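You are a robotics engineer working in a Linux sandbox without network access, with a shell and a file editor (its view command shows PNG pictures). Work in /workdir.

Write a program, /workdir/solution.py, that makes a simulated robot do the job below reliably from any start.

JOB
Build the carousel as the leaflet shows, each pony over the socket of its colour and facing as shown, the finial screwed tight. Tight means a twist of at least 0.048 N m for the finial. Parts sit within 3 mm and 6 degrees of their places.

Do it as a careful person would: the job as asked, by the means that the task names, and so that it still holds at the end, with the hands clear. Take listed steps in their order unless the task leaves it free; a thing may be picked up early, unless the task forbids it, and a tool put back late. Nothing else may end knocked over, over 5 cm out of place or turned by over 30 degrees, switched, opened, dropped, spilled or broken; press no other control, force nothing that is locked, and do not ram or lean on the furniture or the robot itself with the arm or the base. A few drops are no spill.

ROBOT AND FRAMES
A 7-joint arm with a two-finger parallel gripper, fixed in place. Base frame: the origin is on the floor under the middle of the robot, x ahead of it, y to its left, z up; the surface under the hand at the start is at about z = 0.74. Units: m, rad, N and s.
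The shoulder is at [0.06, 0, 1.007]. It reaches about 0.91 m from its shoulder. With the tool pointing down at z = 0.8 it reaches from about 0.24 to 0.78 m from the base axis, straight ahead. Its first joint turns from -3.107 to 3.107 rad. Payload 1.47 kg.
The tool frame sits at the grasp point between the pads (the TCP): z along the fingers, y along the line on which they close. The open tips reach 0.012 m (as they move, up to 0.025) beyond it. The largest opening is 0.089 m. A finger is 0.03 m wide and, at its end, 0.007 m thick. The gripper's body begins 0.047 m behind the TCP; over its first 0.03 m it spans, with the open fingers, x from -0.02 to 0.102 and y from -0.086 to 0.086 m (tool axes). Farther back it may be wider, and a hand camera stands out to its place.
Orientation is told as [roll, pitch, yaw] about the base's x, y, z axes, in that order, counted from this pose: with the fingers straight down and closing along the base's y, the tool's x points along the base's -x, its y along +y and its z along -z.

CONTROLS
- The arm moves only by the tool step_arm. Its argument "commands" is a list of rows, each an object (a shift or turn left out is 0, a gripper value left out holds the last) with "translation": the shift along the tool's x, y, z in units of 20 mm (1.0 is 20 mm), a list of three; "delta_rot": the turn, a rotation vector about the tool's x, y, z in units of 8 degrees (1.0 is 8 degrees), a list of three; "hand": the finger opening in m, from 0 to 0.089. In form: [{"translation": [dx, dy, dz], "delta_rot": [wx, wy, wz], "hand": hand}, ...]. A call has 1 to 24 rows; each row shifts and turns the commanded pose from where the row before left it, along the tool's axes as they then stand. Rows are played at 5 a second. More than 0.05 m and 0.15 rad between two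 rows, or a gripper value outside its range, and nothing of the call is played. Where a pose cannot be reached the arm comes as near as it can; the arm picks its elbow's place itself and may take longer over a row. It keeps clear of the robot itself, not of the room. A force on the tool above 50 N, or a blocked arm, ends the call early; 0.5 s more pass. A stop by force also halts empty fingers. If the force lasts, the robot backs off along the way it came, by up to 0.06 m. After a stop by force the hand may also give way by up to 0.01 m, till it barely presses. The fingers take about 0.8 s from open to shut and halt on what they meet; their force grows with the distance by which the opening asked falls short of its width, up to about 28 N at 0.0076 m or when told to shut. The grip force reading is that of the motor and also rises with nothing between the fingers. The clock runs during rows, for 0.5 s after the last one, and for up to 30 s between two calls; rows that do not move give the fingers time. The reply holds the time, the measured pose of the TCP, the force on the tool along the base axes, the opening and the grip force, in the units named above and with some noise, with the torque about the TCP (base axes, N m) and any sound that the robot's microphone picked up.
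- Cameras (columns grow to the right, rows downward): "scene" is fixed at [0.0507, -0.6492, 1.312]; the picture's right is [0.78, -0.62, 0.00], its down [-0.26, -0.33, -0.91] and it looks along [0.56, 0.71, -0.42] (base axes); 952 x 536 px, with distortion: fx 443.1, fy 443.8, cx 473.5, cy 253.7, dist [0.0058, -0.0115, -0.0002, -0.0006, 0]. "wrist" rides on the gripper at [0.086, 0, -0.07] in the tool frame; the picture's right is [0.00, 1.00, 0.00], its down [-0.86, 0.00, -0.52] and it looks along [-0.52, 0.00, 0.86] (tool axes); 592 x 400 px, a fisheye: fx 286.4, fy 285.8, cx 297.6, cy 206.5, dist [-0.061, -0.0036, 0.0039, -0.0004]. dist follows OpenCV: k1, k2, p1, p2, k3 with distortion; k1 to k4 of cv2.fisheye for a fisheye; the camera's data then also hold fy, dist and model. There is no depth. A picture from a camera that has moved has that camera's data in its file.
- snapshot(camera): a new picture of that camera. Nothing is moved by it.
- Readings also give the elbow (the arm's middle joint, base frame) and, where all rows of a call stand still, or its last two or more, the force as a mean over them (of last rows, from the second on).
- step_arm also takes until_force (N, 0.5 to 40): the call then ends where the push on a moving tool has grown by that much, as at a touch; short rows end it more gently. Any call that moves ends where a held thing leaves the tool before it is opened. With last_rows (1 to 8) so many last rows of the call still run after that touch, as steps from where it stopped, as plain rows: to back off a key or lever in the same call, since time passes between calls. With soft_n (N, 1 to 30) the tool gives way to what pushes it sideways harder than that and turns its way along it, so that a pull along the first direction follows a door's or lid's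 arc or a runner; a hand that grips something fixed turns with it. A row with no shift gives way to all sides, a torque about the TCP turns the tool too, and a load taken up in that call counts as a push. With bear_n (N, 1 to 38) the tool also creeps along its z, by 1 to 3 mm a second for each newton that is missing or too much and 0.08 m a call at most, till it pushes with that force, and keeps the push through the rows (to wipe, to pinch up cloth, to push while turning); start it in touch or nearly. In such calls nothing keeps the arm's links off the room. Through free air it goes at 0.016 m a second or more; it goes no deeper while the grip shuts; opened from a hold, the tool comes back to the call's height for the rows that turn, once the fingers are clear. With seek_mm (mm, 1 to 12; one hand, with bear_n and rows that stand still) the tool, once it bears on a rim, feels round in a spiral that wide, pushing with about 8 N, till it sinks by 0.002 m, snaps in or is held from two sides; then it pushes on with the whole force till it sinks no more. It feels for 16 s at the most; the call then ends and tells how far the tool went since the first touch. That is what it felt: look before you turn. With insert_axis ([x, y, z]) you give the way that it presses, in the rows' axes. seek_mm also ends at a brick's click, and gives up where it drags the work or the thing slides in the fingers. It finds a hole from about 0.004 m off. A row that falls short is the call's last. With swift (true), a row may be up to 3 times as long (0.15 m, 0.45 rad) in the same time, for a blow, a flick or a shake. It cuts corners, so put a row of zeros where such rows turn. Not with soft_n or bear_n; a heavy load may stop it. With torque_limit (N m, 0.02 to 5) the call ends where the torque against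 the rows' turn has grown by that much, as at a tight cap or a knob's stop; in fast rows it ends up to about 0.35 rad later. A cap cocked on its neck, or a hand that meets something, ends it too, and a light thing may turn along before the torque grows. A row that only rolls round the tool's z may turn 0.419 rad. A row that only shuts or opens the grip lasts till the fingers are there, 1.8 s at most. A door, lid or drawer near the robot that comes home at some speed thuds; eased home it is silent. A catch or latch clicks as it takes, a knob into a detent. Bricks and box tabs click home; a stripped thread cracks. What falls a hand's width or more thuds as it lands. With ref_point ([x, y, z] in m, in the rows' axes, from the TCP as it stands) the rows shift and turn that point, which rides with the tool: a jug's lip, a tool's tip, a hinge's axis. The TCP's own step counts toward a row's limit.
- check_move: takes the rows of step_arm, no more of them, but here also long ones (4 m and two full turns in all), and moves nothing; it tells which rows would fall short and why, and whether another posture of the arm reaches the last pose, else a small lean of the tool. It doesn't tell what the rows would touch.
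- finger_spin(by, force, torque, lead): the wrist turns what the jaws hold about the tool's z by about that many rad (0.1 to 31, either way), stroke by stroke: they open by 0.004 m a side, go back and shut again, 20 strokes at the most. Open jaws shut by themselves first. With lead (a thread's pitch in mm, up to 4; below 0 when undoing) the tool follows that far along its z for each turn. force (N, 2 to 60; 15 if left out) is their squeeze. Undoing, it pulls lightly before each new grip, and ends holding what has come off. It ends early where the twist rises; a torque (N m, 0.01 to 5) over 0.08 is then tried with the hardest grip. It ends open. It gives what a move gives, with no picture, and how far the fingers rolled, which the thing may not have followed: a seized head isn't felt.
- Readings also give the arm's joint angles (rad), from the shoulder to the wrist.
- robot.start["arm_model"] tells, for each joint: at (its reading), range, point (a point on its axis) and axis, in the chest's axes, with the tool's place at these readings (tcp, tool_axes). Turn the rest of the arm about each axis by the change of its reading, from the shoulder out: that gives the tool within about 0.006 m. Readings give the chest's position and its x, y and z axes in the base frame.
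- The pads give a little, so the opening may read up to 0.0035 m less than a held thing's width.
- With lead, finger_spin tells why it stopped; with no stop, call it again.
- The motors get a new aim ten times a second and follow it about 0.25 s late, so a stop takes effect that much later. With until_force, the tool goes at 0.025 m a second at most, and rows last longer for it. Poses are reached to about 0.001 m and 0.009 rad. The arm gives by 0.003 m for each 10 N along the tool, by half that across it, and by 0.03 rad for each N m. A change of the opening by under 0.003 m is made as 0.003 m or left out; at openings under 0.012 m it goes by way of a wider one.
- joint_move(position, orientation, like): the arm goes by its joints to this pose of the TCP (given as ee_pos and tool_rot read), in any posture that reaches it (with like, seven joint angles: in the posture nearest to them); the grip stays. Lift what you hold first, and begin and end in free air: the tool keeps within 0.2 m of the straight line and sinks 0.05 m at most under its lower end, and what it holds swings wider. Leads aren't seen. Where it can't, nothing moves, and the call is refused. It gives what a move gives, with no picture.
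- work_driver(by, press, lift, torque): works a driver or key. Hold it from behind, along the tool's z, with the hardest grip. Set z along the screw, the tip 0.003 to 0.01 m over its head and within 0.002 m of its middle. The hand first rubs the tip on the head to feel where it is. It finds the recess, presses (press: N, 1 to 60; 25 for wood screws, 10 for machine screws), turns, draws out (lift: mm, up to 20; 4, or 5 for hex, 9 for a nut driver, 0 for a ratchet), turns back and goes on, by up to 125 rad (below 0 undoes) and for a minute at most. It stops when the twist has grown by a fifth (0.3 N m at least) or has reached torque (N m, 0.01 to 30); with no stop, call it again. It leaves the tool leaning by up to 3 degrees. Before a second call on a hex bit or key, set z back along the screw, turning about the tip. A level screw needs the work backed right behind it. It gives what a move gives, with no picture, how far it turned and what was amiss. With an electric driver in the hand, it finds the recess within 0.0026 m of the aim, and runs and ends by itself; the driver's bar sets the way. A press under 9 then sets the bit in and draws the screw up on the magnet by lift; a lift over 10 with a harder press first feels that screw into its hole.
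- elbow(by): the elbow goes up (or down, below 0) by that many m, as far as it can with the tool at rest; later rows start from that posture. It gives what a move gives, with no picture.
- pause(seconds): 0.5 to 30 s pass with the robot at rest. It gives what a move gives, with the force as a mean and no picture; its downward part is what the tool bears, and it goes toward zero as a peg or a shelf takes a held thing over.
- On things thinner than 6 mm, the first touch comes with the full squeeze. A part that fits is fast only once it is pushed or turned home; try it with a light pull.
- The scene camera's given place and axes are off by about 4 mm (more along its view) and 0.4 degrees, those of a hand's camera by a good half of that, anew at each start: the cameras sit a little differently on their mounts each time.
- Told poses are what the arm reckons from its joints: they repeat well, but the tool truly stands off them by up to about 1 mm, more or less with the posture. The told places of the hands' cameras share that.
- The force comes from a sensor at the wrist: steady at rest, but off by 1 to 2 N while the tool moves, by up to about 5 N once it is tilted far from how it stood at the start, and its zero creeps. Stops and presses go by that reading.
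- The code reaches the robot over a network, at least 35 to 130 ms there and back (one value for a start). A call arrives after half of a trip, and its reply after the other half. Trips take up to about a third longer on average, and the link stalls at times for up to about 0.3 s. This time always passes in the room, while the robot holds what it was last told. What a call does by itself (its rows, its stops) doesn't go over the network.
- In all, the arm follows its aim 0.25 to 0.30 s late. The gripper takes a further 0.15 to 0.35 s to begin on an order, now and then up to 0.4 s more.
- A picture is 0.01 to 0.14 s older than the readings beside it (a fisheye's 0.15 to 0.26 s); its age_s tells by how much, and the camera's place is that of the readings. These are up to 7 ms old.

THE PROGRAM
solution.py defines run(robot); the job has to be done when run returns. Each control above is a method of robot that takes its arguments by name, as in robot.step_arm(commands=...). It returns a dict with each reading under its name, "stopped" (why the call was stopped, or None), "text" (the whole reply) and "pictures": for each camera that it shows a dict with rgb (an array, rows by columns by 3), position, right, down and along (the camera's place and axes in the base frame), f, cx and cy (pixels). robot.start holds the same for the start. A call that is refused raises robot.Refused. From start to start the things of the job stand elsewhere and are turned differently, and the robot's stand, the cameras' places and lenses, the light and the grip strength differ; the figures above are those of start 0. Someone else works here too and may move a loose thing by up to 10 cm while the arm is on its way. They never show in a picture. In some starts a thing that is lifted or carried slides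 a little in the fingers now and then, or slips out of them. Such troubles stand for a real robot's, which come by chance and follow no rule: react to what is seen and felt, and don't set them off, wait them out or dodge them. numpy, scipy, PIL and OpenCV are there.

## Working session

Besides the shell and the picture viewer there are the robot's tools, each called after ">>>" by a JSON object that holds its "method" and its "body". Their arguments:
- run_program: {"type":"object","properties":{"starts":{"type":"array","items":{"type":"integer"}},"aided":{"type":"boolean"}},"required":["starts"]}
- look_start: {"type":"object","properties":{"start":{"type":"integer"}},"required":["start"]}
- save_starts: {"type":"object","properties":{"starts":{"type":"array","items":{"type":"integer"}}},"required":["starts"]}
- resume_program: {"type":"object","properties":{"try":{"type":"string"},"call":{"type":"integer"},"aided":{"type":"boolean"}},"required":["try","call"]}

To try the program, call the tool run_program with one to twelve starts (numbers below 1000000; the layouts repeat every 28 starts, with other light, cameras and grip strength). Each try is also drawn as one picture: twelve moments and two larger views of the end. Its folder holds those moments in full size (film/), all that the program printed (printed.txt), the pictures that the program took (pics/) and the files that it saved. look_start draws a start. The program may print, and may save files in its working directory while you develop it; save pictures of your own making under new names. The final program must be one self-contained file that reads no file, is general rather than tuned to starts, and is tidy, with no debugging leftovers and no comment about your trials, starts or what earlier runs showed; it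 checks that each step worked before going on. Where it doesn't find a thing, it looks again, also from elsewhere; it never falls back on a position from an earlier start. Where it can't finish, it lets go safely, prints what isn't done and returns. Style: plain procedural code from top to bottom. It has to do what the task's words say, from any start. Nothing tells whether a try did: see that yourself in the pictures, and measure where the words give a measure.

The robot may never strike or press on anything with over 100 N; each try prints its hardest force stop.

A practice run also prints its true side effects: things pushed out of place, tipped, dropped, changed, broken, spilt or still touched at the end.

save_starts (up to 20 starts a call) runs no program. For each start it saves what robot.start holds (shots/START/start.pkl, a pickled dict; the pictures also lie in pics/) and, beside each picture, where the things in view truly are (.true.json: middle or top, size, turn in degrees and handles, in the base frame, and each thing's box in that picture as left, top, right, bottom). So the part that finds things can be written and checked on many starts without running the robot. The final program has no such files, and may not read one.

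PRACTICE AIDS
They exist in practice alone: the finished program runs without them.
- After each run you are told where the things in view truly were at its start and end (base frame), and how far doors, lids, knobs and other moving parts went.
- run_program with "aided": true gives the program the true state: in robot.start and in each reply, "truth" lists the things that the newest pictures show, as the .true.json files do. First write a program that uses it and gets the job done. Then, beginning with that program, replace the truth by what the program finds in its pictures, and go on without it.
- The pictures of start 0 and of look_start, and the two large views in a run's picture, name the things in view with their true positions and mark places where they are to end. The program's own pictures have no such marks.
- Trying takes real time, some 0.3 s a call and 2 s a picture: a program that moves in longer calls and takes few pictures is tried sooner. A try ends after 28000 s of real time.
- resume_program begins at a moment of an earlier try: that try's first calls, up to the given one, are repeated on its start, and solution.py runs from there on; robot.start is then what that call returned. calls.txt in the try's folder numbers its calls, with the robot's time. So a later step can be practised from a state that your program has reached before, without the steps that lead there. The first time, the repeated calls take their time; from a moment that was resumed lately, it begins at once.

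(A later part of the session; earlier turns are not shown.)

```bash
cd /workdir; cat > lib.py <<'EOF'
import numpy as np, cv2, json, pickle, glob, os
def loadpic(png):
    c=json.load(open(png[:-4]+'.json'))
    for k in ('position','right','down','along','dist'): c[k]=np.array(c[k],float)
    c['rgb']=cv2.imread(png)[:,:,::-1].copy()
    return c
def axes(c): return np.array([c['right'],c['down'],c['along']],float)
def project(c,P):
    P=np.asarray(P,float); q=(P-c['position'])@axes(c).T
    d=c['dist']
    if c['model']=='fisheye':
        r=np.hypot(q[...,0],q[...,1])+1e-12; t=np.arctan2(r,q[...,2]); t2=t*t
        s=t*(1+t2*(d[0]+t2*(d[1]+t2*(d[2]+t2*d[3]))))/r
        x,y=q[...,0]*s,q[...,1]*s
    else:
        a,b=q[...,0]/q[...,2],q[...,1]/q[...,2]; r2=a*a+b*b
        k=1+r2*(d[0]+r2*(d[1]+r2*d[4]))
        x=a*k+2*d[2]*a*b+d[3]*(r2+2*a*a); y=b*k+d[2]*(r2+2*b*b)+2*d[3]*a*b
    return np.stack([c['cx']+c['f']*x,c['cy']+c['fy']*y],-1)
def rays(c,uv):
    uv=np.asarray(uv,float); x=(uv[...,0]-c['cx'])/c['f']; y=(uv[...,1]-c['cy'])/c['fy']; d=c['dist']
    if c['model']=='fisheye':
        r=np.hypot(x,y)+1e-12; t=r.copy()
        for _ in range(12):
            t2=t*t; t=r/(1+t2*(d[0]+t2*(d[1]+t2*(d[2]+t2*d[3]))))
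        q=np.stack([np.sin(t)*x/r,np.sin(t)*y/r,np.cos(t)],-1)
    else:
        a,b=x.copy(),y.copy()
        for _ in range(10):
            r2=a*a+b*b; k=1+r2*(d[0]+r2*(d[1]+r2*d[4]))
            a,b=(x-2*d[2]*a*b-d[3]*(r2+2*a*a))/k,(y-d[2]*(r2+2*b*b)-2*d[3]*a*b)/k
        q=np.stack([a,b,np.ones_like(a)],-1); q/=np.linalg.norm(q,axis=-1,keepdims=True)
    return q@axes(c)
def onplane(c,uv,z):
    r=rays(c,uv); return c['position']+r*((z-c['position'][2])/r[...,2])[...,None]
def truth(s):
    T={}
    for c in ('scene','wrist'):
        for t in json.load(open(f'/workdir/shots/{s}/pics/000_{c}.true.json'))['things']: T[(t['name'],tuple(t['centre']))]=t
    return list(T.values())
def start(s): return pickle.load(open(f'/workdir/shots/{s}/start.pkl','rb'))
EOF
python3 -c "
from lib import *
from scipy.optimize import least_squares
c=start(0)['pictures']['scene']
br=onplane(c,[626,364],.74); bl=onplane(c,[477,290],.74); print(br,bl,np.linalg.norm(br-bl))
u=(br-bl)/np.linalg.norm(br-bl); n=np.array([-u[1],u[0],0])
def f(p): return project(c,br+n*p[0]+np.array([0,0,p[1]]))-[684,224]
p=least_squares(f,[0.1,.2]).x; print(p,n, np.hypot(*p), project(c,bl+n*p[0]+[0,0,p[1]]))
print(onplane(c,[322,299],.74),onplane(c,[412,314],.74))
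for s in (1,5,6,9):
    st=start(s); print(s, st['pictures']['wrist']['position']-np.array(st['ee_pos']), st['tool_rot'], st['pictures']['wrist']['along'],st['pictures']['wrist']['right'],st['pictures']['wrist']['dist'],st['pictures']['wrist']['cx'])
"
```

```text
[ 0.73139429 -0.27994396  0.74      ] [0.68470312 0.13813014 0.74      ] 0.42067329014970767
[0.15951201 0.25565638] [0.99382135 0.11099153 0.        ] 0.3013374665412822 [520.62662498 182.63630821]
[0.35017952 0.34436278 0.74      ] [0.49150082 0.14404042 0.74      ]
1 [-0.0862  0.0001  0.0701] [0.002, 0.0, 0.0] [ 0.5177  0.0009 -0.8556] [-2.e-04  1.e+00  9.e-04] [-0.061  -0.0036  0.0039 -0.0004] 297.6
5 [-0.0857  0.0002  0.0705] [0.0, 0.0, 0.002] [ 5.17e-01 -1.00e-04 -8.56e-01] [-0.0018  1.     -0.0013] [-0.061  -0.0036  0.0039 -0.0004] 297.6
6 [-0.0859  0.0004  0.0706] [0.0, 0.0, 0.002] [ 5.175e-01 -5.000e-04 -8.557e-01] [-0.0019  1.     -0.0018] [-0.061  -0.0036  0.0039 -0.0004] 297.6
9 [-0.0856 -0.0004  0.0703] [-0.004, -0.002, 0.004] [ 0.5179 -0.0009 -0.8554] [-0.0039  1.     -0.0034] [-0.061  -0.0036  0.0039 -0.0004] 297.6
```

```bash
cd /workdir; cat > mv.py <<'EOF'
import numpy as np, cv2, time, pickle
from scipy.spatial.transform import Rotation as Rot
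R0=np.diag([-1.,1.,-1.])
S={}
def pose(r): return np.array(r['ee_pos'],float), Rot.from_euler('xyz',r['tool_rot']).as_matrix()@R0
def ori(yaw,tilt=0.,roll=0.): return Rot.from_euler('xyz',[roll,-tilt,yaw]).as_matrix()@R0
def rows_to(p0,Ra,p1,Rb,step=0.045,turn=0.14):
    w=Rot.from_matrix(Ra.T@Rb).as_rotvec(); n=int(max(1,np.ceil(np.linalg.norm(p1-p0)/step),np.ceil(np.linalg.norm(w)/turn)))
    out=[]; R=Ra
    for i in range(n):
        out.append({'translation':list(map(float,R.T@(p1-p0)/n/0.02)),'delta_rot':list(map(float,w/n/np.radians(8)))})
        R=R@Rot.from_rotvec(w/n).as_matrix()
    return out
def go(robot,p,R,hand=None,**kw):
    p0,Ra=pose(S['r']); rows=rows_to(p0,Ra,np.array(p,float),R)
    if hand is not None:
        for r in rows: r['hand']=hand
    for i in range(0,len(rows),24):
        t=time.time(); S['r']=robot.step_arm(commands=rows[i:i+24],**kw)
    q,Q=pose(S['r']); print('go',np.round(p,4),'err',np.round((q-p)*1000,1),np.round(Rot.from_matrix(Q@R.T).as_rotvec(),4),S['r']['stopped'],list(S['r'].get('pictures',{})),round(time.time()-t,2))
    return S['r']
EOF
cat mv.py > solution.py; cat >> solution.py <<'EOF'
def run(robot):
    S['r']=robot.start
    br=np.array([0.7314,-0.28,0.74]); bl=np.array([0.6847,0.1381,0.74])
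    u=(br-bl)/np.linalg.norm(br-bl); n=np.array([0.9938,0.111,0]); up=n*0.529+np.array([0,0,0.848]); nl=-n*0.848+np.array([0,0,0.529])
    yaw=np.arctan2(n[1],n[0])
    R=ori(yaw,np.radians(35))
    r=go(robot,[0.6,-0.06,1.02],ori(yaw,0))
    print(r['text']); print({k:v for k,v in r.items() if k not in('pictures','text')})
    first=True
    for a,b in [(0.21,0.15),(0.105,0.22),(0.21,0.22),(0.315,0.22),(0.315,0.14),(0.21,0.14),(0.105,0.14),(0.13,0.07),(0.21,0.07)]:
        d=0.24 if first else 0.15
        first=False
        if b<0.1: R=ori(yaw,np.radians(15))
        cam=bl+u*a+up*b+nl*d
        p=cam-R@np.array([0.086,0,-0.07])
        r=go(robot,p,R)
        t=time.time(); r=robot.snapshot(camera='wrist'); print(time.time()-t)
    print(r['text']); print({k:v for k,v in r.items() if k not in('pictures','text')})
    go(robot,[0.6,-0.06,1.02],ori(yaw,0))
EOF
```

```text
(no output)
```

>>> {"method": "run_program", "body": {"starts": [0], "aided": true}}

```text
start 0: the program ran to its end; ended at 18 s after 20 calls; force stops 0; side effects: none; picture: runs/004_start0/film.png
truly, at the start (base frame, m): carousel foot middle [0.475, -0.046, 0.84], turned 177.0 degrees; bearing ring middle [0.643, 0.067, 0.744], turned 26.0 degrees; carousel deck middle [0.656, 0.293, 0.757], turned 166.0 degrees; carousel pole middle [0.582, -0.204, 0.797], turned -97.0 degrees; short bead middle [0.467, -0.373, 0.746], turned 71.0 degrees; wooden pony middle [0.324, -0.283, 0.768], turned 97.0 degrees; carousel pole middle [0.577, -0.247, 0.797], turned -97.0 degrees; long bead middle [0.644, -0.204, 0.754], turned -9.0 degrees; wooden pony middle [0.616, -0.084, 0.768], turned -61.0 degrees; carousel pole middle [0.571, -0.291, 0.797], turned -97.0 degrees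; short bead middle [0.395, -0.327, 0.746], turned 172.0 degrees; wooden pony middle [0.297, -0.126, 0.768], turned 118.0 degrees; carousel pole middle [0.566, -0.335, 0.797], turned -97.0 degrees; long bead middle [0.271, -0.273, 0.754], turned -180.0 degrees; wooden pony middle [0.707, -0.388, 0.768], turned 44.0 degrees; striped column middle [0.512, 0.252, 0.781], turned -144.0 degrees
truly, at the end (base frame, m): carousel foot middle [0.475, -0.046, 0.84], turned 177.0 degrees; bearing ring middle [0.643, 0.067, 0.744], turned 26.0 degrees; carousel deck middle [0.656, 0.293, 0.757], turned 166.0 degrees; carousel pole middle [0.582, -0.204, 0.797], turned -97.0 degrees; short bead middle [0.467, -0.373, 0.746], turned 71.0 degrees; wooden pony middle [0.324, -0.283, 0.768], turned 97.0 degrees; carousel pole middle [0.577, -0.247, 0.797], turned -97.0 degrees; long bead middle [0.644, -0.204, 0.754], turned -9.0 degrees; wooden pony middle [0.616, -0.084, 0.768], turned -61.0 degrees; carousel pole middle [0.571, -0.291, 0.797], turned -97.0 degrees; short bead middle [0.395, -0.327, 0.746], turned 172.0 degrees; wooden pony middle [0.297, -0.126, 0.768], turned 118.0 degrees; carousel pole middle [0.566, -0.335, 0.797], turned -97.0 degrees; long bead middle [0.271, -0.273, 0.754], turned -180.0 degrees; wooden pony middle [0.707, -0.388, 0.768], turned 44.0 degrees; striped column middle [0.512, 0.252, 0.781], turned -144.0 degrees
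2] [0.0046 0.0023 0.0011] None [] 0.57
0.5853466987609863
taken
{'stopped': None, 'taken': '', 'truth': [{'name': 'carousel foot', 'centre': [0.475, -0.046, 0.84], 'size': [0.176, 0.176, 0.201], 'yaw': 177.0, 'tilt': 0, 'foot_top_z': [0.74, 0.941]}, {'name': 'bearing ring', 'centre': [0.643, 0.067, 0.744], 'size': [0.038, 0.038, 0.008], 'yaw': 26.0, 'tilt': 0, 'foot_top_z': [0.74, 0.748]}, {'name': 'carousel deck', 'centre': [0.656, 0.293, 0.757], 'size': [0.157, 0.157, 0.034], 'yaw': 166.0, 'tilt': 0, 'foot_top_z': [0.74, 0.774]}, {'name': 'carousel pole', 'centre': [0.582, -0.204, 0.797], 'size': [0.008, 0.008, 0.104], 'yaw': -97.0, 'tilt': 0, 'foot_top_z': [0.745, 0.849]}, {'name': 'short bead', 'centre': [0.467, -0.373, 0.746], 'size': [0.019, 0.019, 0.012], 'yaw': 71.0, 'tilt': 0, 'foot_top_z': [0.74, 0.752]}, {'name': 'wooden pony', 'centre': [0.324, -0.283, 0.768], 'size': [0.068, 0.016, 0.056], 'yaw': 97.0, 'tilt': 0, 'foot_top_z': [0.74, 0.796]}, {'name': 'carousel pole', 'centre': [0.577, -0.247, 0.797], 'size': [0.008, 0.008, 0.104], 'yaw': -97.0, 'tilt': 0, 'foot_top_z': [0.745, 0.849]}, {'name': 'long bead', 'centre': [0.644, -0.204, 0.754], 'size': [0.019, 0.019, 0.028], 'yaw': -9.0, 'tilt': 0, 'foot_top_z': [0.74, 0.768]}, {'name': 'wooden pony', 'centre': [0.616, -0.084, 0.768], 'size': [0.068, 0.016, 0.056], 'yaw': -61.0, 'tilt': 0, 'foot_top_z': [0.74, 0.796]}, {'name': 'carousel pole', 'centre': [0.571, -0.291, 0.797], 'size': [0.008, 0.008, 0.104], 'yaw': -97.0, 'tilt': 0, 'foot_top_z': [0.745, 0.849]}, {'name': 'short bead', 'centre': [0.395, -0.327, 0.746], 'size': [0.019, 0.019, 0.012], 'yaw': 172.0, 'tilt': 0, 'foot_top_z': [0.74, 0.752]}, {'name': 'wooden pony', 'centre': [0.297, -0.126, 0.768], 'size': [0.068, 0.016, 0.056], 'yaw': 118.0, 'tilt':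 0, 'foot_top_z': [0.74, 0.796]}, {'name': 'carousel pole', 'centre': [0.566, -0.335, 0.797], 'size': [0.008, 0.008, 0.104], 'yaw': -97.0, 'tilt': 0, 'foot_top_z': [0.745, 0.849]}, {'name': 'long bead', 'centre': [0.271, -0.273, 0.754], 'size': [0.019, 0.019, 0.028], 'yaw': -180.0, 'tilt': 0, 'foot_top_z': [0.74, 0.768]}, {'name': 'wooden pony', 'centre': [0.707, -0.388, 0.768], 'size': [0.068, 0.016, 0.056], 'yaw': 44.0, 'tilt': 0, 'foot_top_z': [0.74, 0.796]}, {'name': 'striped column', 'centre': [0.512, 0.252, 0.781], 'size': [0.031, 0.031, 0.083], 'yaw': -144.0, 'tilt': 0, 'foot_top_z': [0.74, 0.823]}]}
go [ 0.6  -0.06  1.02] err [-0.6  0.3 -0.4] [-0.0018 -0.0022 -0.0032] None [] 0.88
```

```bash
cd /workdir; ls -R runs/004_start0 | head -70; cut -c1-600 runs/004_start0/printed.txt | head -40; cat runs/004_start0/calls.txt | cut -c1-200 | head
```

```text
runs/004_start0:
calls.txt
film
film.png
pics
printed.txt
solution.py

runs/004_start0/film:
00_0s.png
01_0s.png
02_5s.png
03_5s.png
04_5s.png
05_12s.png
06_12s.png
07_18s.png
08_18s.png
09_18s.png
10_18s.png
11_18s.png

runs/004_start0/pics:
000_scene.json
000_scene.png
000_wrist.json
000_wrist.png
003_wrist.json
003_wrist.png
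006_wrist.json
006_wrist.png
008_wrist.json
008_wrist.png
010_wrist.json
010_wrist.png
012_wrist.json
012_wrist.png
015_wrist.json
015_wrist.png
017_wrist.json
017_wrist.png
019_wrist.json
019_wrist.png
021_wrist.json
021_wrist.png
go [ 0.6  -0.06  1.02] err [ 0.2 -0.4  0.4] [-0.0002  0.002   0.0008] None [] 0.76
clock: 1.4
ee_pos: [0.6002, -0.0604, 1.0204]
tool_rot: [0.0, 0.002, 0.112]
ft_force: [-0.1, 0.6, 0.0]
torque: [-0.1, -0.02, -0.01]
grip_width: 0.0889
grasp_force: 0.0
joint angles: [-2.213, -0.81, 1.574, 1.548, 0.808, 1.587, 2.407]
elbow: [0.2291, 0.1378, 1.209]
joints allow a turn about the tool's z of: [0.698, -5.934]
chest position: [-0.0, 0.0, 1.0069]
chest axes: [[1.0, 0.0, 0.0], [0.0, 1.0, 0.0], [0.0, 0.0, 1.0]]
{'stopped': None, 'clock': 1.4, 'ee_pos': [0.6002, -0.0604, 1.0204], 'tool_rot': [0.0, 0.002, 0.112], 'ft_force': [-0.1, 0.6, 0.0], 'torque': [-0.1, -0.02, -0.01], 'grip_width': 0.0889, 'grasp_force': 0.0, 'joint angles': [-2.213, -0.81, 1.574, 1.548, 0.808, 1.587, 2.407], 'elbow': [0.2291, 0.1378, 1.209], "joints allow a turn about the tool's z of": [0.698, -5.934], 'chest position': [-0.0, 0.0, 1.0069], 'chest axes': [[1.0, 0.0, 0.0], [0.0, 1.0, 0.0], [0.0, 0.0, 1.0]], 'truth': [{'name': 'carousel foot', 'centre': [0.475, -0.046, 0.84], 'size': [0.176, 0.176, 0.201], 'yaw': 177.0, 'tilt': 0,
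go [ 0.6945 -0.0721  0.9861] err [-0.4  0.2 -0. ] [ 0.0012  0.004  -0.0021] None [] 0.85
0.9601948261260986
go [0.7955 0.0448 0.9979] err [ 0.1 -1.   0.3] [-0.0008 -0.0073 -0.0024] None [] 1.13
1.04494309425354
go [ 0.8072 -0.0595  0.9979] err [ 0.7  1.9 -0.1] [0.0039 0.0023 0.0056] None [] 0.67
0.5900182723999023
go [ 0.8188 -0.1639  0.9979] err [0.3 0.2 0.5] [0.0015 0.001  0.0029] None [] 0.64
0.5763847827911377
go [ 0.7768 -0.1686  0.9301] err [-0.3 -0.7  0.1] [-0.0061  0.0032 -0.0092] None [] 0.94
0.6241626739501953
go [ 0.7651 -0.0642  0.9301] err [-0.7  0.   0. ] [ 0.0022 -0.0049  0.0019] None [] 0.7
0.95652174949646
go [0.7535 0.0401 0.9301] err [-0.1  0.6 -0.7] [-0.0041 -0.0006  0.0049] None [] 0.74
0.6312673091888428
go [0.7101 0.0101 0.8334] err [-0.5 -0.5  0.7] [ 0.001  -0.0001 -0.001 ] None [] 0.69
0.6194844245910645
go [ 0.719  -0.0694  0.8334] err [ 0.5  1.  -0.2] [0.0046 0.0023 0.0011] None [] 0.57
0.5853466987609863
taken
{'stopped': None, 'taken': '', 'truth': [{'name': 'carousel foot', 'centre': [0.475, -0.046, 0.84], 'size': [0.176, 0.176, 0.201], 'yaw': 177.0, 'tilt': 0, 'foot_top_z': [0.74, 0.941]}, {'name': 'bearing ring', 'centre': [0.643, 0.067, 0.744], 'size': [0.038, 0.038, 0.008], 'yaw': 26.0, 'tilt': 0, 'foot_top_z': [0.74, 0.748]}, {'name': 'carousel deck', 'centre': [0.656, 0.293, 0.757], 'size': [0.157, 0.157, 0.034], 'yaw': 166.0, 'tilt': 0, 'foot_top_z': [0.74, 0.774]}, {'name': 'carousel pole', 'centre': [0.582, -0.204, 0.797], 'size': [0.008, 0.008, 0.104], 'yaw': -97.0, 'tilt': 0, 'foot_top_
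go [ 0.6  -0.06  1.02] err [-0.6  0.3 -0.4] [-0.0018 -0.0022 -0.0032] None [] 0.88
1 1.4 s step_arm
2 3.1 s step_arm
3 3.2 s snapshot
4 5.5 s step_arm
5 5.6 s snapshot
6 6.9 s step_arm
7 7.0 s snapshot
8 8.2 s step_arm
9 8.4 s snapshot
10 10.3 s step_arm
```

```bash
cd /workdir; cat > rect.py <<'EOF'
from lib import *
import sys
br=np.array([0.7314,-0.28,0.74]); bl=np.array([0.6847,0.1381,0.74])
u=(br-bl)/np.linalg.norm(br-bl); n=np.array([0.9938,0.111,0]); up=n*0.529+np.array([0,0,0.848])
def rect(png,a0,a1,b0,b1,s):
    c=loadpic(png); a,b=np.meshgrid(np.arange(a0,a1,s),np.arange(b1,b0,-s))
    uv=project(c,bl+a[...,None]*u+b[...,None]*up).astype(np.float32)
    return cv2.remap(c['rgb'][:,:,::-1],uv[...,0],uv[...,1],cv2.INTER_CUBIC)
d='runs/004_start0/pics/'
cv2.imwrite('v/a.png',rect(d+'003_wrist.png',-0.01,0.43,-0.01,0.31,0.0004))
cv2.imwrite('v/b.png',np.hstack([rect(d+'017_wrist.png',0,0.21,0.08,0.19,0.00022),rect(d+'012_wrist.png',0.21,0.42,0.08,0.19,0.00022)]))
EOF
python3 rect.py
```

```text
(no output)
```

View /workdir/v/a.png

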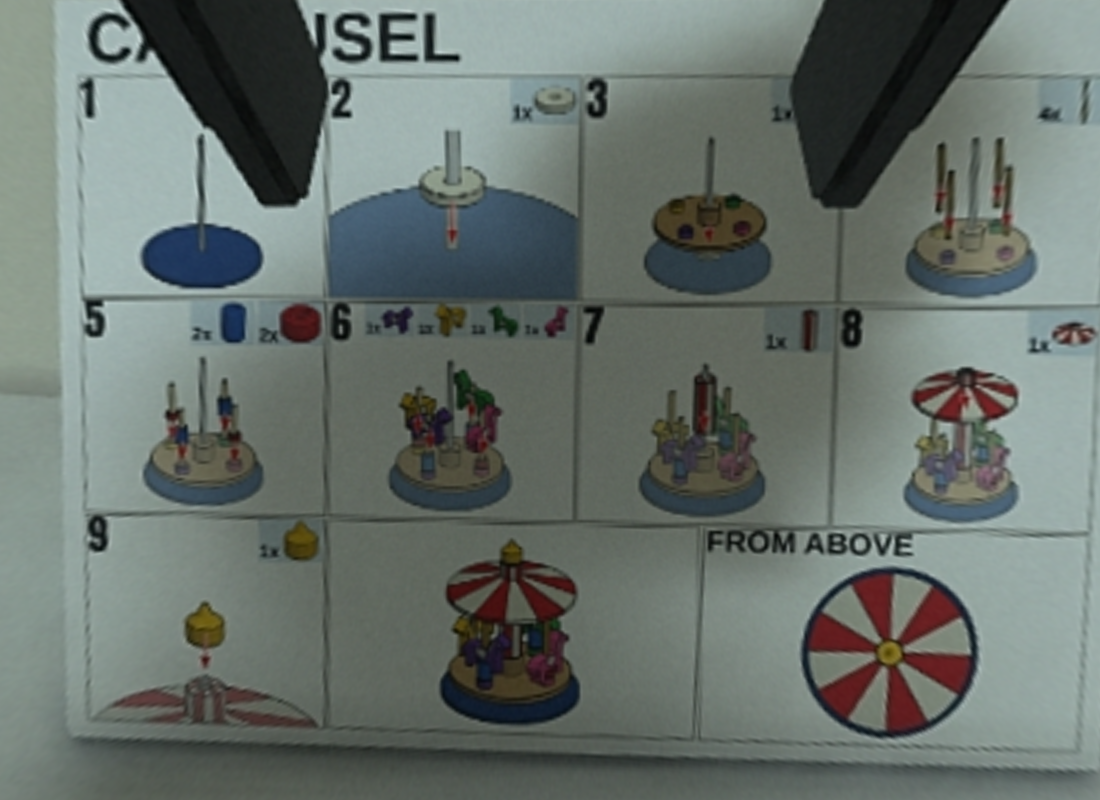

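View /workdir/v/b.png

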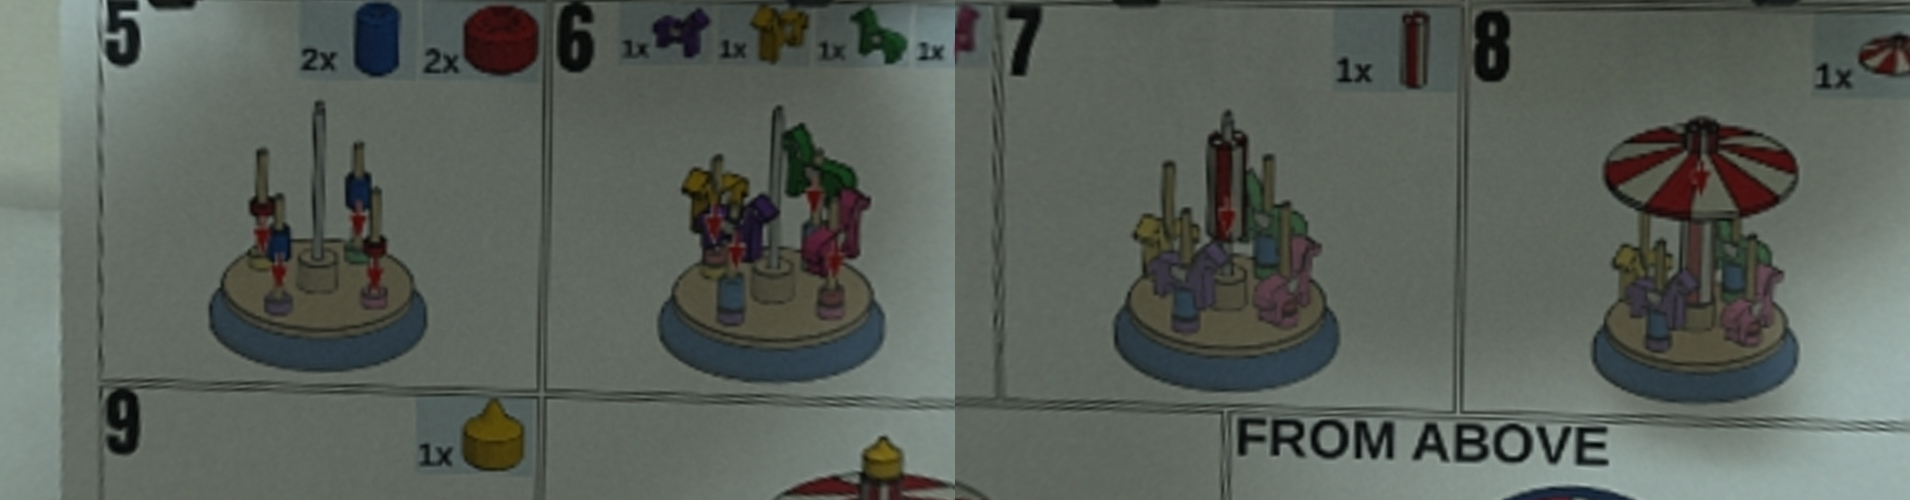

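```bash
cd /workdir; cat mv.py > solution.py; cat >> solution.py <<'EOF'
def look(robot,target,yaw,tilt,d,off=0.0):
    R=ori(yaw,np.radians(tilt))
    a=np.radians(31.1+off)
    cam=np.array(target)-d*(R@np.array([-np.sin(a),0,np.cos(a)]))
    p=cam-R@np.array([0.086,0,-0.07])
    q,Q=pose(S['r'])
    go(robot,[q[0],q[1],1.0],Q)
    go(robot,[p[0],p[1],1.0],R)
    go(robot,p,R)
    robot.pause(seconds=0.5)
    robot.snapshot(camera='wrist')
def run(robot):
    S['r']=robot.start
    look(robot,[0.656,0.293,0.76],0.4,0,0.17,-10)
    look(robot,[0.656,0.293,0.76],0.4,-15,0.17,-10)
    look(robot,[0.656,0.293,0.76],0.0,35,0.17,-10)
    look(robot,[0.512,0.252,0.80],0.4,-10,0.15,-10)
    look(robot,[0.35,0.344,0.77],0.8,-10,0.17,-10)
    look(robot,[0.35,0.344,0.77],1.4,35,0.17,-15)
    look(robot,[0.4915,0.144,0.75],1.2,30,0.15,-15)
    look(robot,[0.4915,0.144,0.75],1.2,-10,0.13,-10)
    look(robot,[0.643,0.067,0.745],0.0,0,0.13,-5)
    look(robot,[0.475,-0.046,0.92],0.0,30,0.15,-15)
    look(robot,[0.324,-0.283,0.77],-0.7,-10,0.14,-10)
    look(robot,[0.324,-0.283,0.77],0.12,30,0.15,-15)
    look(robot,[0.467,-0.373,0.75],-0.7,0,0.13,-5)
    look(robot,[0.571,-0.27,0.81],-0.12,20,0.17,-10)
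    look(robot,[0.571,-0.27,0.81],-0.12,-15,0.17,-10)
    q,Q=pose(S['r'])
    go(robot,[q[0],q[1],1.0],Q)
EOF
```

```text
(no output)
```

>>> {"method": "run_program", "body": {"starts": [0]}}

```text
start 0: the program ran to its end; ended at 99 s after 76 calls; force stops 0; side effects: none; picture: runs/005_start0/film.png
truly, at the start (base frame, m): carousel foot middle [0.475, -0.046, 0.84], turned 177.0 degrees; bearing ring middle [0.643, 0.067, 0.744], turned 26.0 degrees; carousel deck middle [0.656, 0.293, 0.757], turned 166.0 degrees; carousel pole middle [0.582, -0.204, 0.797], turned -97.0 degrees; short bead middle [0.467, -0.373, 0.746], turned 71.0 degrees; wooden pony middle [0.324, -0.283, 0.768], turned 97.0 degrees; carousel pole middle [0.577, -0.247, 0.797], turned -97.0 degrees; long bead middle [0.644, -0.204, 0.754], turned -9.0 degrees; wooden pony middle [0.616, -0.084, 0.768], turned -61.0 degrees; carousel pole middle [0.571, -0.291, 0.797], turned -97.0 degrees; short bead middle [0.395, -0.327, 0.746], turned 172.0 degrees; wooden pony middle [0.297, -0.126, 0.768], turned 118.0 degrees; carousel pole middle [0.566, -0.335, 0.797], turned -97.0 degrees; long bead middle [0.271, -0.273, 0.754], turned -180.0 degrees; wooden pony middle [0.707, -0.388, 0.768], turned 44.0 degrees; striped column middle [0.512, 0.252, 0.781], turned -144.0 degrees
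truly, at the end (base frame, m): carousel foot middle [0.475, -0.046, 0.84], turned 177.0 degrees; bearing ring middle [0.643, 0.067, 0.744], turned 26.0 degrees; carousel deck middle [0.656, 0.293, 0.757], turned 166.0 degrees; carousel pole middle [0.582, -0.204, 0.797], turned -97.0 degrees; short bead middle [0.467, -0.373, 0.746], turned 71.0 degrees; wooden pony middle [0.324, -0.283, 0.768], turned 97.0 degrees; carousel pole middle [0.577, -0.247, 0.797], turned -97.0 degrees; long bead middle [0.644, -0.204, 0.754], turned -9.0 degrees; wooden pony middle [0.616, -0.084, 0.768], turned -61.0 degrees; carousel pole middle [0.571, -0.291, 0.797], turned -97.0 degrees; short bead middle [0.395, -0.327, 0.746], turned 172.0 degrees; wooden pony middle [0.297, -0.126, 0.768], turned 118.0 degrees; carousel pole middle [0.566, -0.335, 0.797], turned -97.0 degrees; long bead middle [0.271, -0.273, 0.754], turned -180.0 degrees; wooden pony middle [0.707, -0.388, 0.768], turned 44.0 degrees; striped column middle [0.512, 0.252, 0.781], turned -144.0 degrees
 0.3226 0.8687] err [-1.5 -0.   0.2] [ 0.0008  0.004  -0.0011] None [] 0.96
go [0.3448 0.3226 1.    ] err [-0.1  0.5  0.3] [-0.0045 -0.0025  0.0027] None [] 0.76
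go [0.492  0.1453 1.    ] err [ 1.2  0.5 -0.1] [ 0.0057 -0.0003  0.003 ] None [] 0.91
go [0.492  0.1453 0.8364] err [-1.1 -0.8 -0.2] [-0.0015  0.0006  0.001 ] None [] 1.08
go [0.4909 0.1445 1.    ] err [ 0.3  0.2 -0.3] [-0.0028 -0.0017 -0.0025] None [] 0.75
go [0.5087 0.1883 1.    ] err [ 0.6 -0.7  0.3] [ 0.0018  0.0004 -0.0032] None [] 0.81
go [0.5087 0.1883 0.7937] err [-0.9 -0.2  0. ] [ 0.0016  0.0026 -0.0015] None [] 1.26
go [0.5078 0.1881 1.    ] err [-0.3  1.4  0.3] [-0.0024 -0.0033  0.0007] None [] 0.9
go [0.6718 0.067  1.    ] err [ 1.2  0.6 -0.8] [-0.002  0.002  0.003] None [] 1.42
go [0.6718 0.067  0.7917] err [-1.  -1.1 -0.3] [-0.002  0.004  0.003] None [] 1.22
go [0.6708 0.0659 1.    ] err [-0.4  1.2 -0.5] [0. 0. 0.] None [] 0.89
go [ 0.4764 -0.046   1.    ] err [-0.9 -0.9 -0.2] [ 0.006  -0.0084  0.0015] None [] 1.21
go [ 0.4764 -0.046   1.0064] err [0.3 0.  0.1] [-0.0035  0.0036 -0.004 ] None [] 0.79
go [ 0.4767 -0.046   1.    ] err [ 0.4  0.2 -0.2] [0.    0.001 0.002] None [] 0.45
go [ 0.3589 -0.3124  1.    ] err [1.  2.4 0.1] [-0.0032  0.0007 -0.0015] None [] 1.39
go [ 0.3589 -0.3124  0.8235] err [-1.2 -1.1  0.5] [ 0.0073 -0.0081  0.0001] None [] 1.48
go [ 0.3577 -0.3135  1.    ] err [ 1.   0.2 -1.3] [-0.0074  0.0049 -0.0005] None [] 1.12
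go [ 0.3254 -0.2828  1.    ] err [0.6 0.  0.1] [-0.0001  0.0006  0.    ] None [] 1.35
go [ 0.3254 -0.2828  0.8564] err [-0.2 -0.1  1.5] [-0.0002  0.0016 -0.002 ] None [] 1.03
go [ 0.3252 -0.2829  1.    ] err [-0.9  0.1 -0.6] [-0.0002  0.002  -0.    ] None [] 0.75
go [ 0.489  -0.3916  1.    ] err [ 1.2  0.4 -0.2] [ 0.0038 -0.0032 -0.    ] None [] 1.46
go [ 0.489  -0.3916  0.7967] err [-0.3 -0.4  0.5] [-0.0015  0.0013  0.002 ] None [] 0.88
go [ 0.4887 -0.392   1.    ] err [-0.6  0.   0.6] [ 0.0008 -0.0006 -0.002 ] None [] 0.86
go [ 0.5641 -0.2692  1.    ] err [-0.4  0.6  0. ] [-0.0043  0.0036  0.0053] None [] 0.82
go [ 0.5641 -0.2692  0.9017] err [-0.2 -0.3 -0.1] [ 0.0041 -0.0055 -0.0023] None [] 0.63
go [ 0.5639 -0.2695  1.    ] err [ 1.2  1.5 -0.9] [-0.0019  0.0002 -0.0007] None [] 0.96
go [ 0.6176 -0.2756  1.    ] err [-4.1 -0.2 -0.2] [-0.0013 -0.0349 -0.0007] None [] 0.9
go [ 0.6176 -0.2756  0.8892] err [0.  0.2 0.6] [-0.0019  0.0004 -0.0015] None [] 0.64
go [ 0.6176 -0.2754  1.    ] err [ -0.5   0.  -23.3] [ 0.001  -0.0082  0.0015] None [] 0.83
```

```bash
cd /workdir; cat > mont.py <<'EOF'
import sys,cv2,numpy as np
def mont(files,out,cols=3,scale=1.0,crop=None,gain=1.0):
    ims=[]
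    for f in files:
        im=cv2.imread(f) if isinstance(f,str) else f
        if crop: im=im[crop[1]:crop[3],crop[0]:crop[2]]
        im=cv2.resize(im,None,fx=scale,fy=scale,interpolation=cv2.INTER_CUBIC if scale>1 else cv2.INTER_AREA)
        im=np.clip(im*float(gain),0,255).astype(np.uint8)
        if isinstance(f,str): cv2.putText(im,f.split('/')[-1][:-4],(4,14),0,0.5,(0,255,255),1)
        ims.append(im)
    h=max(i.shape[0] for i in ims); w=max(i.shape[1] for i in ims)
    ims=[np.pad(i,((0,h-i.shape[0]),(0,w-i.shape[1]),(0,0))) for i in ims]
    while len(ims)%cols: ims.append(np.zeros_like(ims[0]))
    cv2.imwrite(out,np.vstack([np.hstack(ims[i:i+cols]) for i in range(0,len(ims),cols)]))
EOF
python3 -c "
from mont import *; import glob
f=sorted(glob.glob('runs/005_start0/pics/*wrist.png'))[1:]; print(f)
mont(f[:9],'v/a.png',3,1.0,gain=1.3); mont(f[9:],'v/b.png',3,1.0,gain=1.3)"
```

```text
['runs/005_start0/pics/006_wrist.png', 'runs/005_start0/pics/012_wrist.png', 'runs/005_start0/pics/018_wrist.png', 'runs/005_start0/pics/024_wrist.png', 'runs/005_start0/pics/030_wrist.png', 'runs/005_start0/pics/036_wrist.png', 'runs/005_start0/pics/042_wrist.png', 'runs/005_start0/pics/048_wrist.png', 'runs/005_start0/pics/054_wrist.png', 'runs/005_start0/pics/060_wrist.png', 'runs/005_start0/pics/066_wrist.png', 'runs/005_start0/pics/073_wrist.png', 'runs/005_start0/pics/079_wrist.png', 'runs/005_start0/pics/085_wrist.png', 'runs/005_start0/pics/091_wrist.png']
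```

View /workdir/v/a.png

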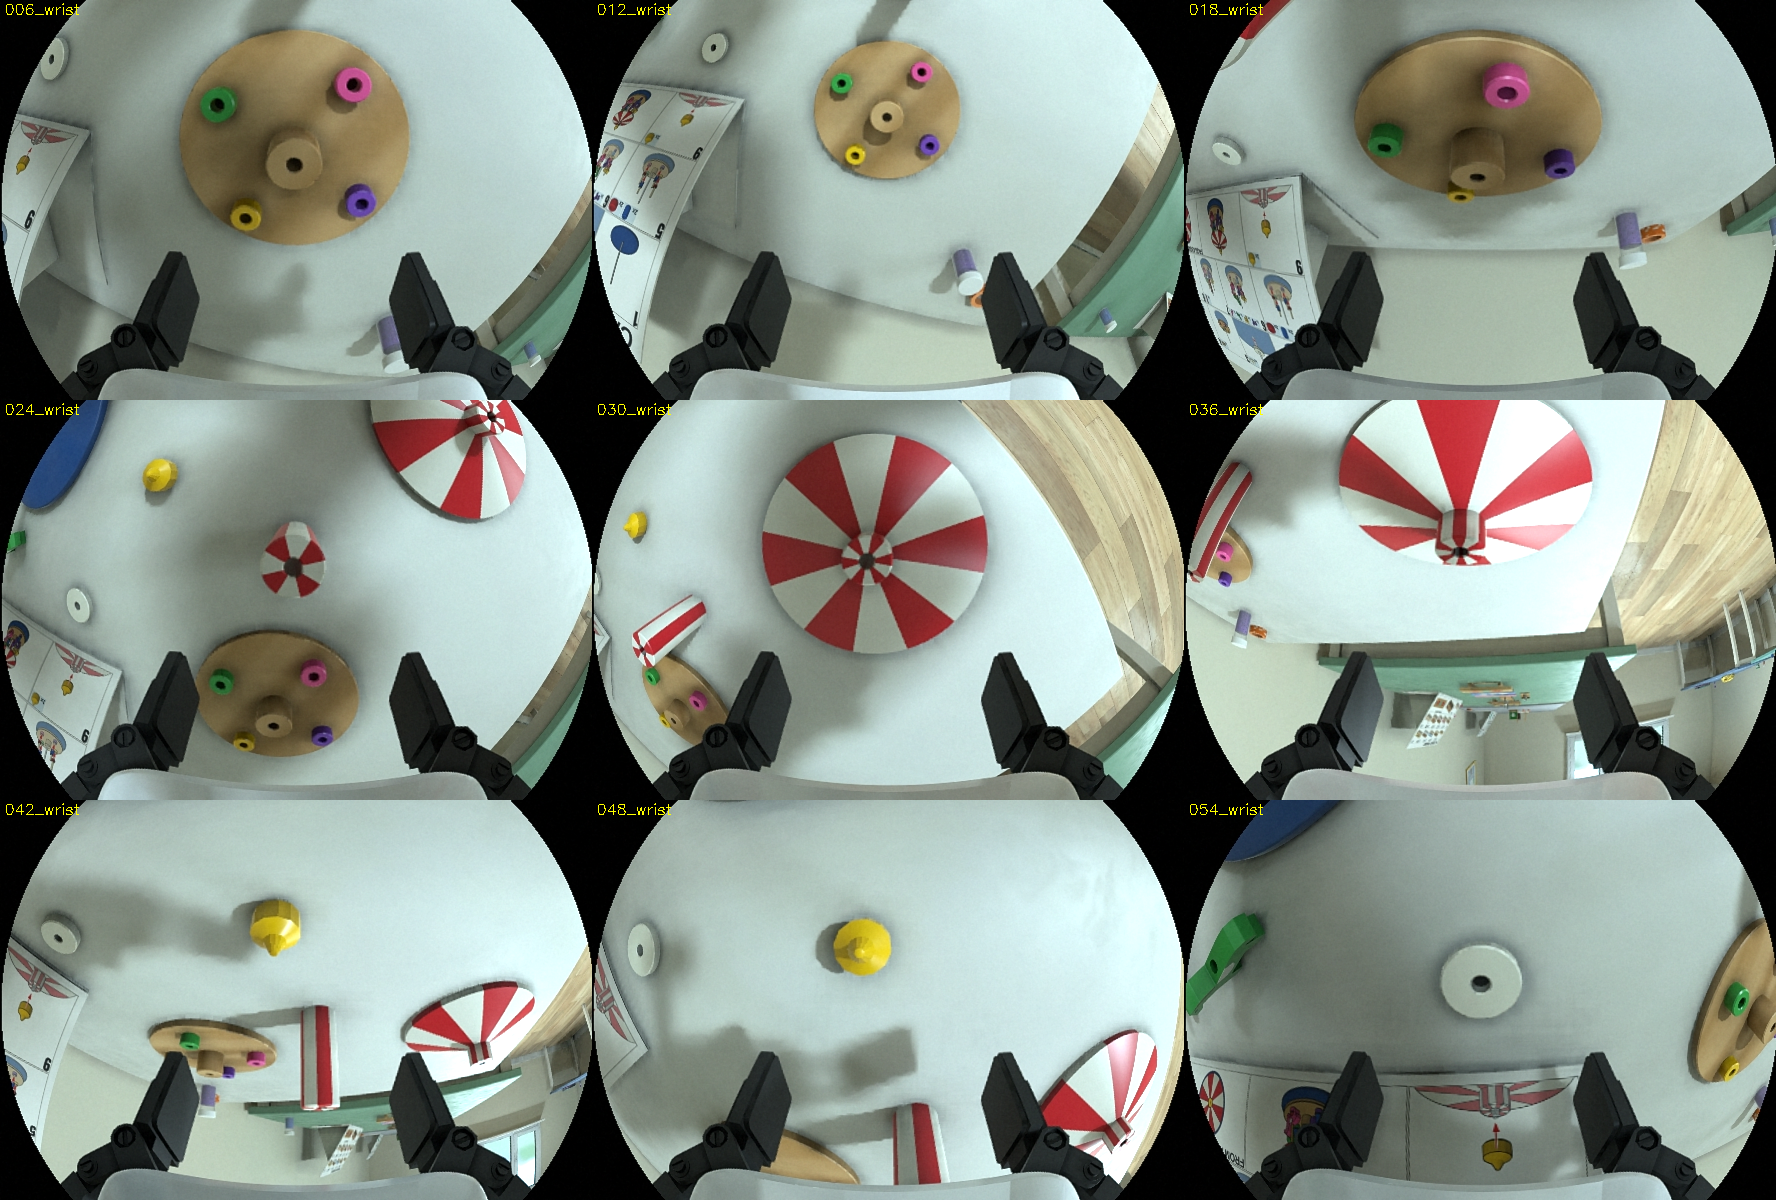

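View /workdir/v/b.png

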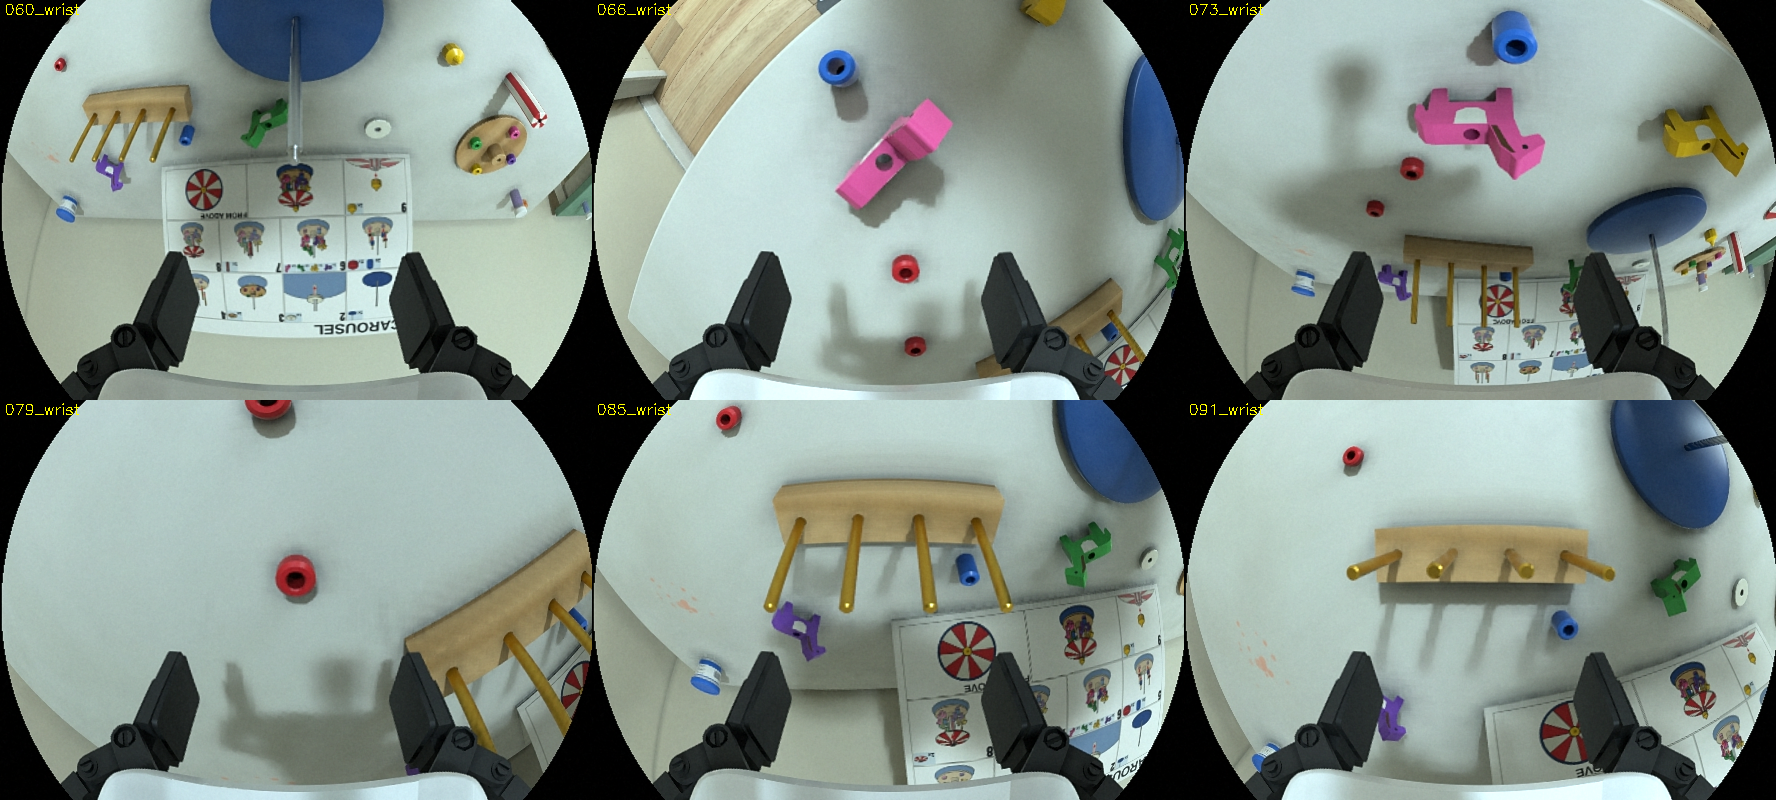

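```bash
cd /workdir; python3 -c "
from mont import *
d='runs/005_start0/pics/%03d_wrist.png'
def cr(n,x,y,w=70,h=60,s=4.4):
    im=cv2.imread(d%n)[max(0,y-h):y+h,x-w:x+w][::-1,::-1]; return cv2.resize(im,None,fx=s,fy=s,interpolation=cv2.INTER_CUBIC)
mont([cr(73,295,130),cr(66,300,155),cr(18,305,125),cr(60,295,140,35,30,8.8),cr(42,275,128,35,30,8.8),cr(36,275,130,52,45,5.87),cr(54,296,181,52,45,5.87),cr(79,296,178,35,30,8.8),cr(85,290,180,52,45,5.87)],'v/a.png',3,gain=1.25)"
```

```text
(no output)
```

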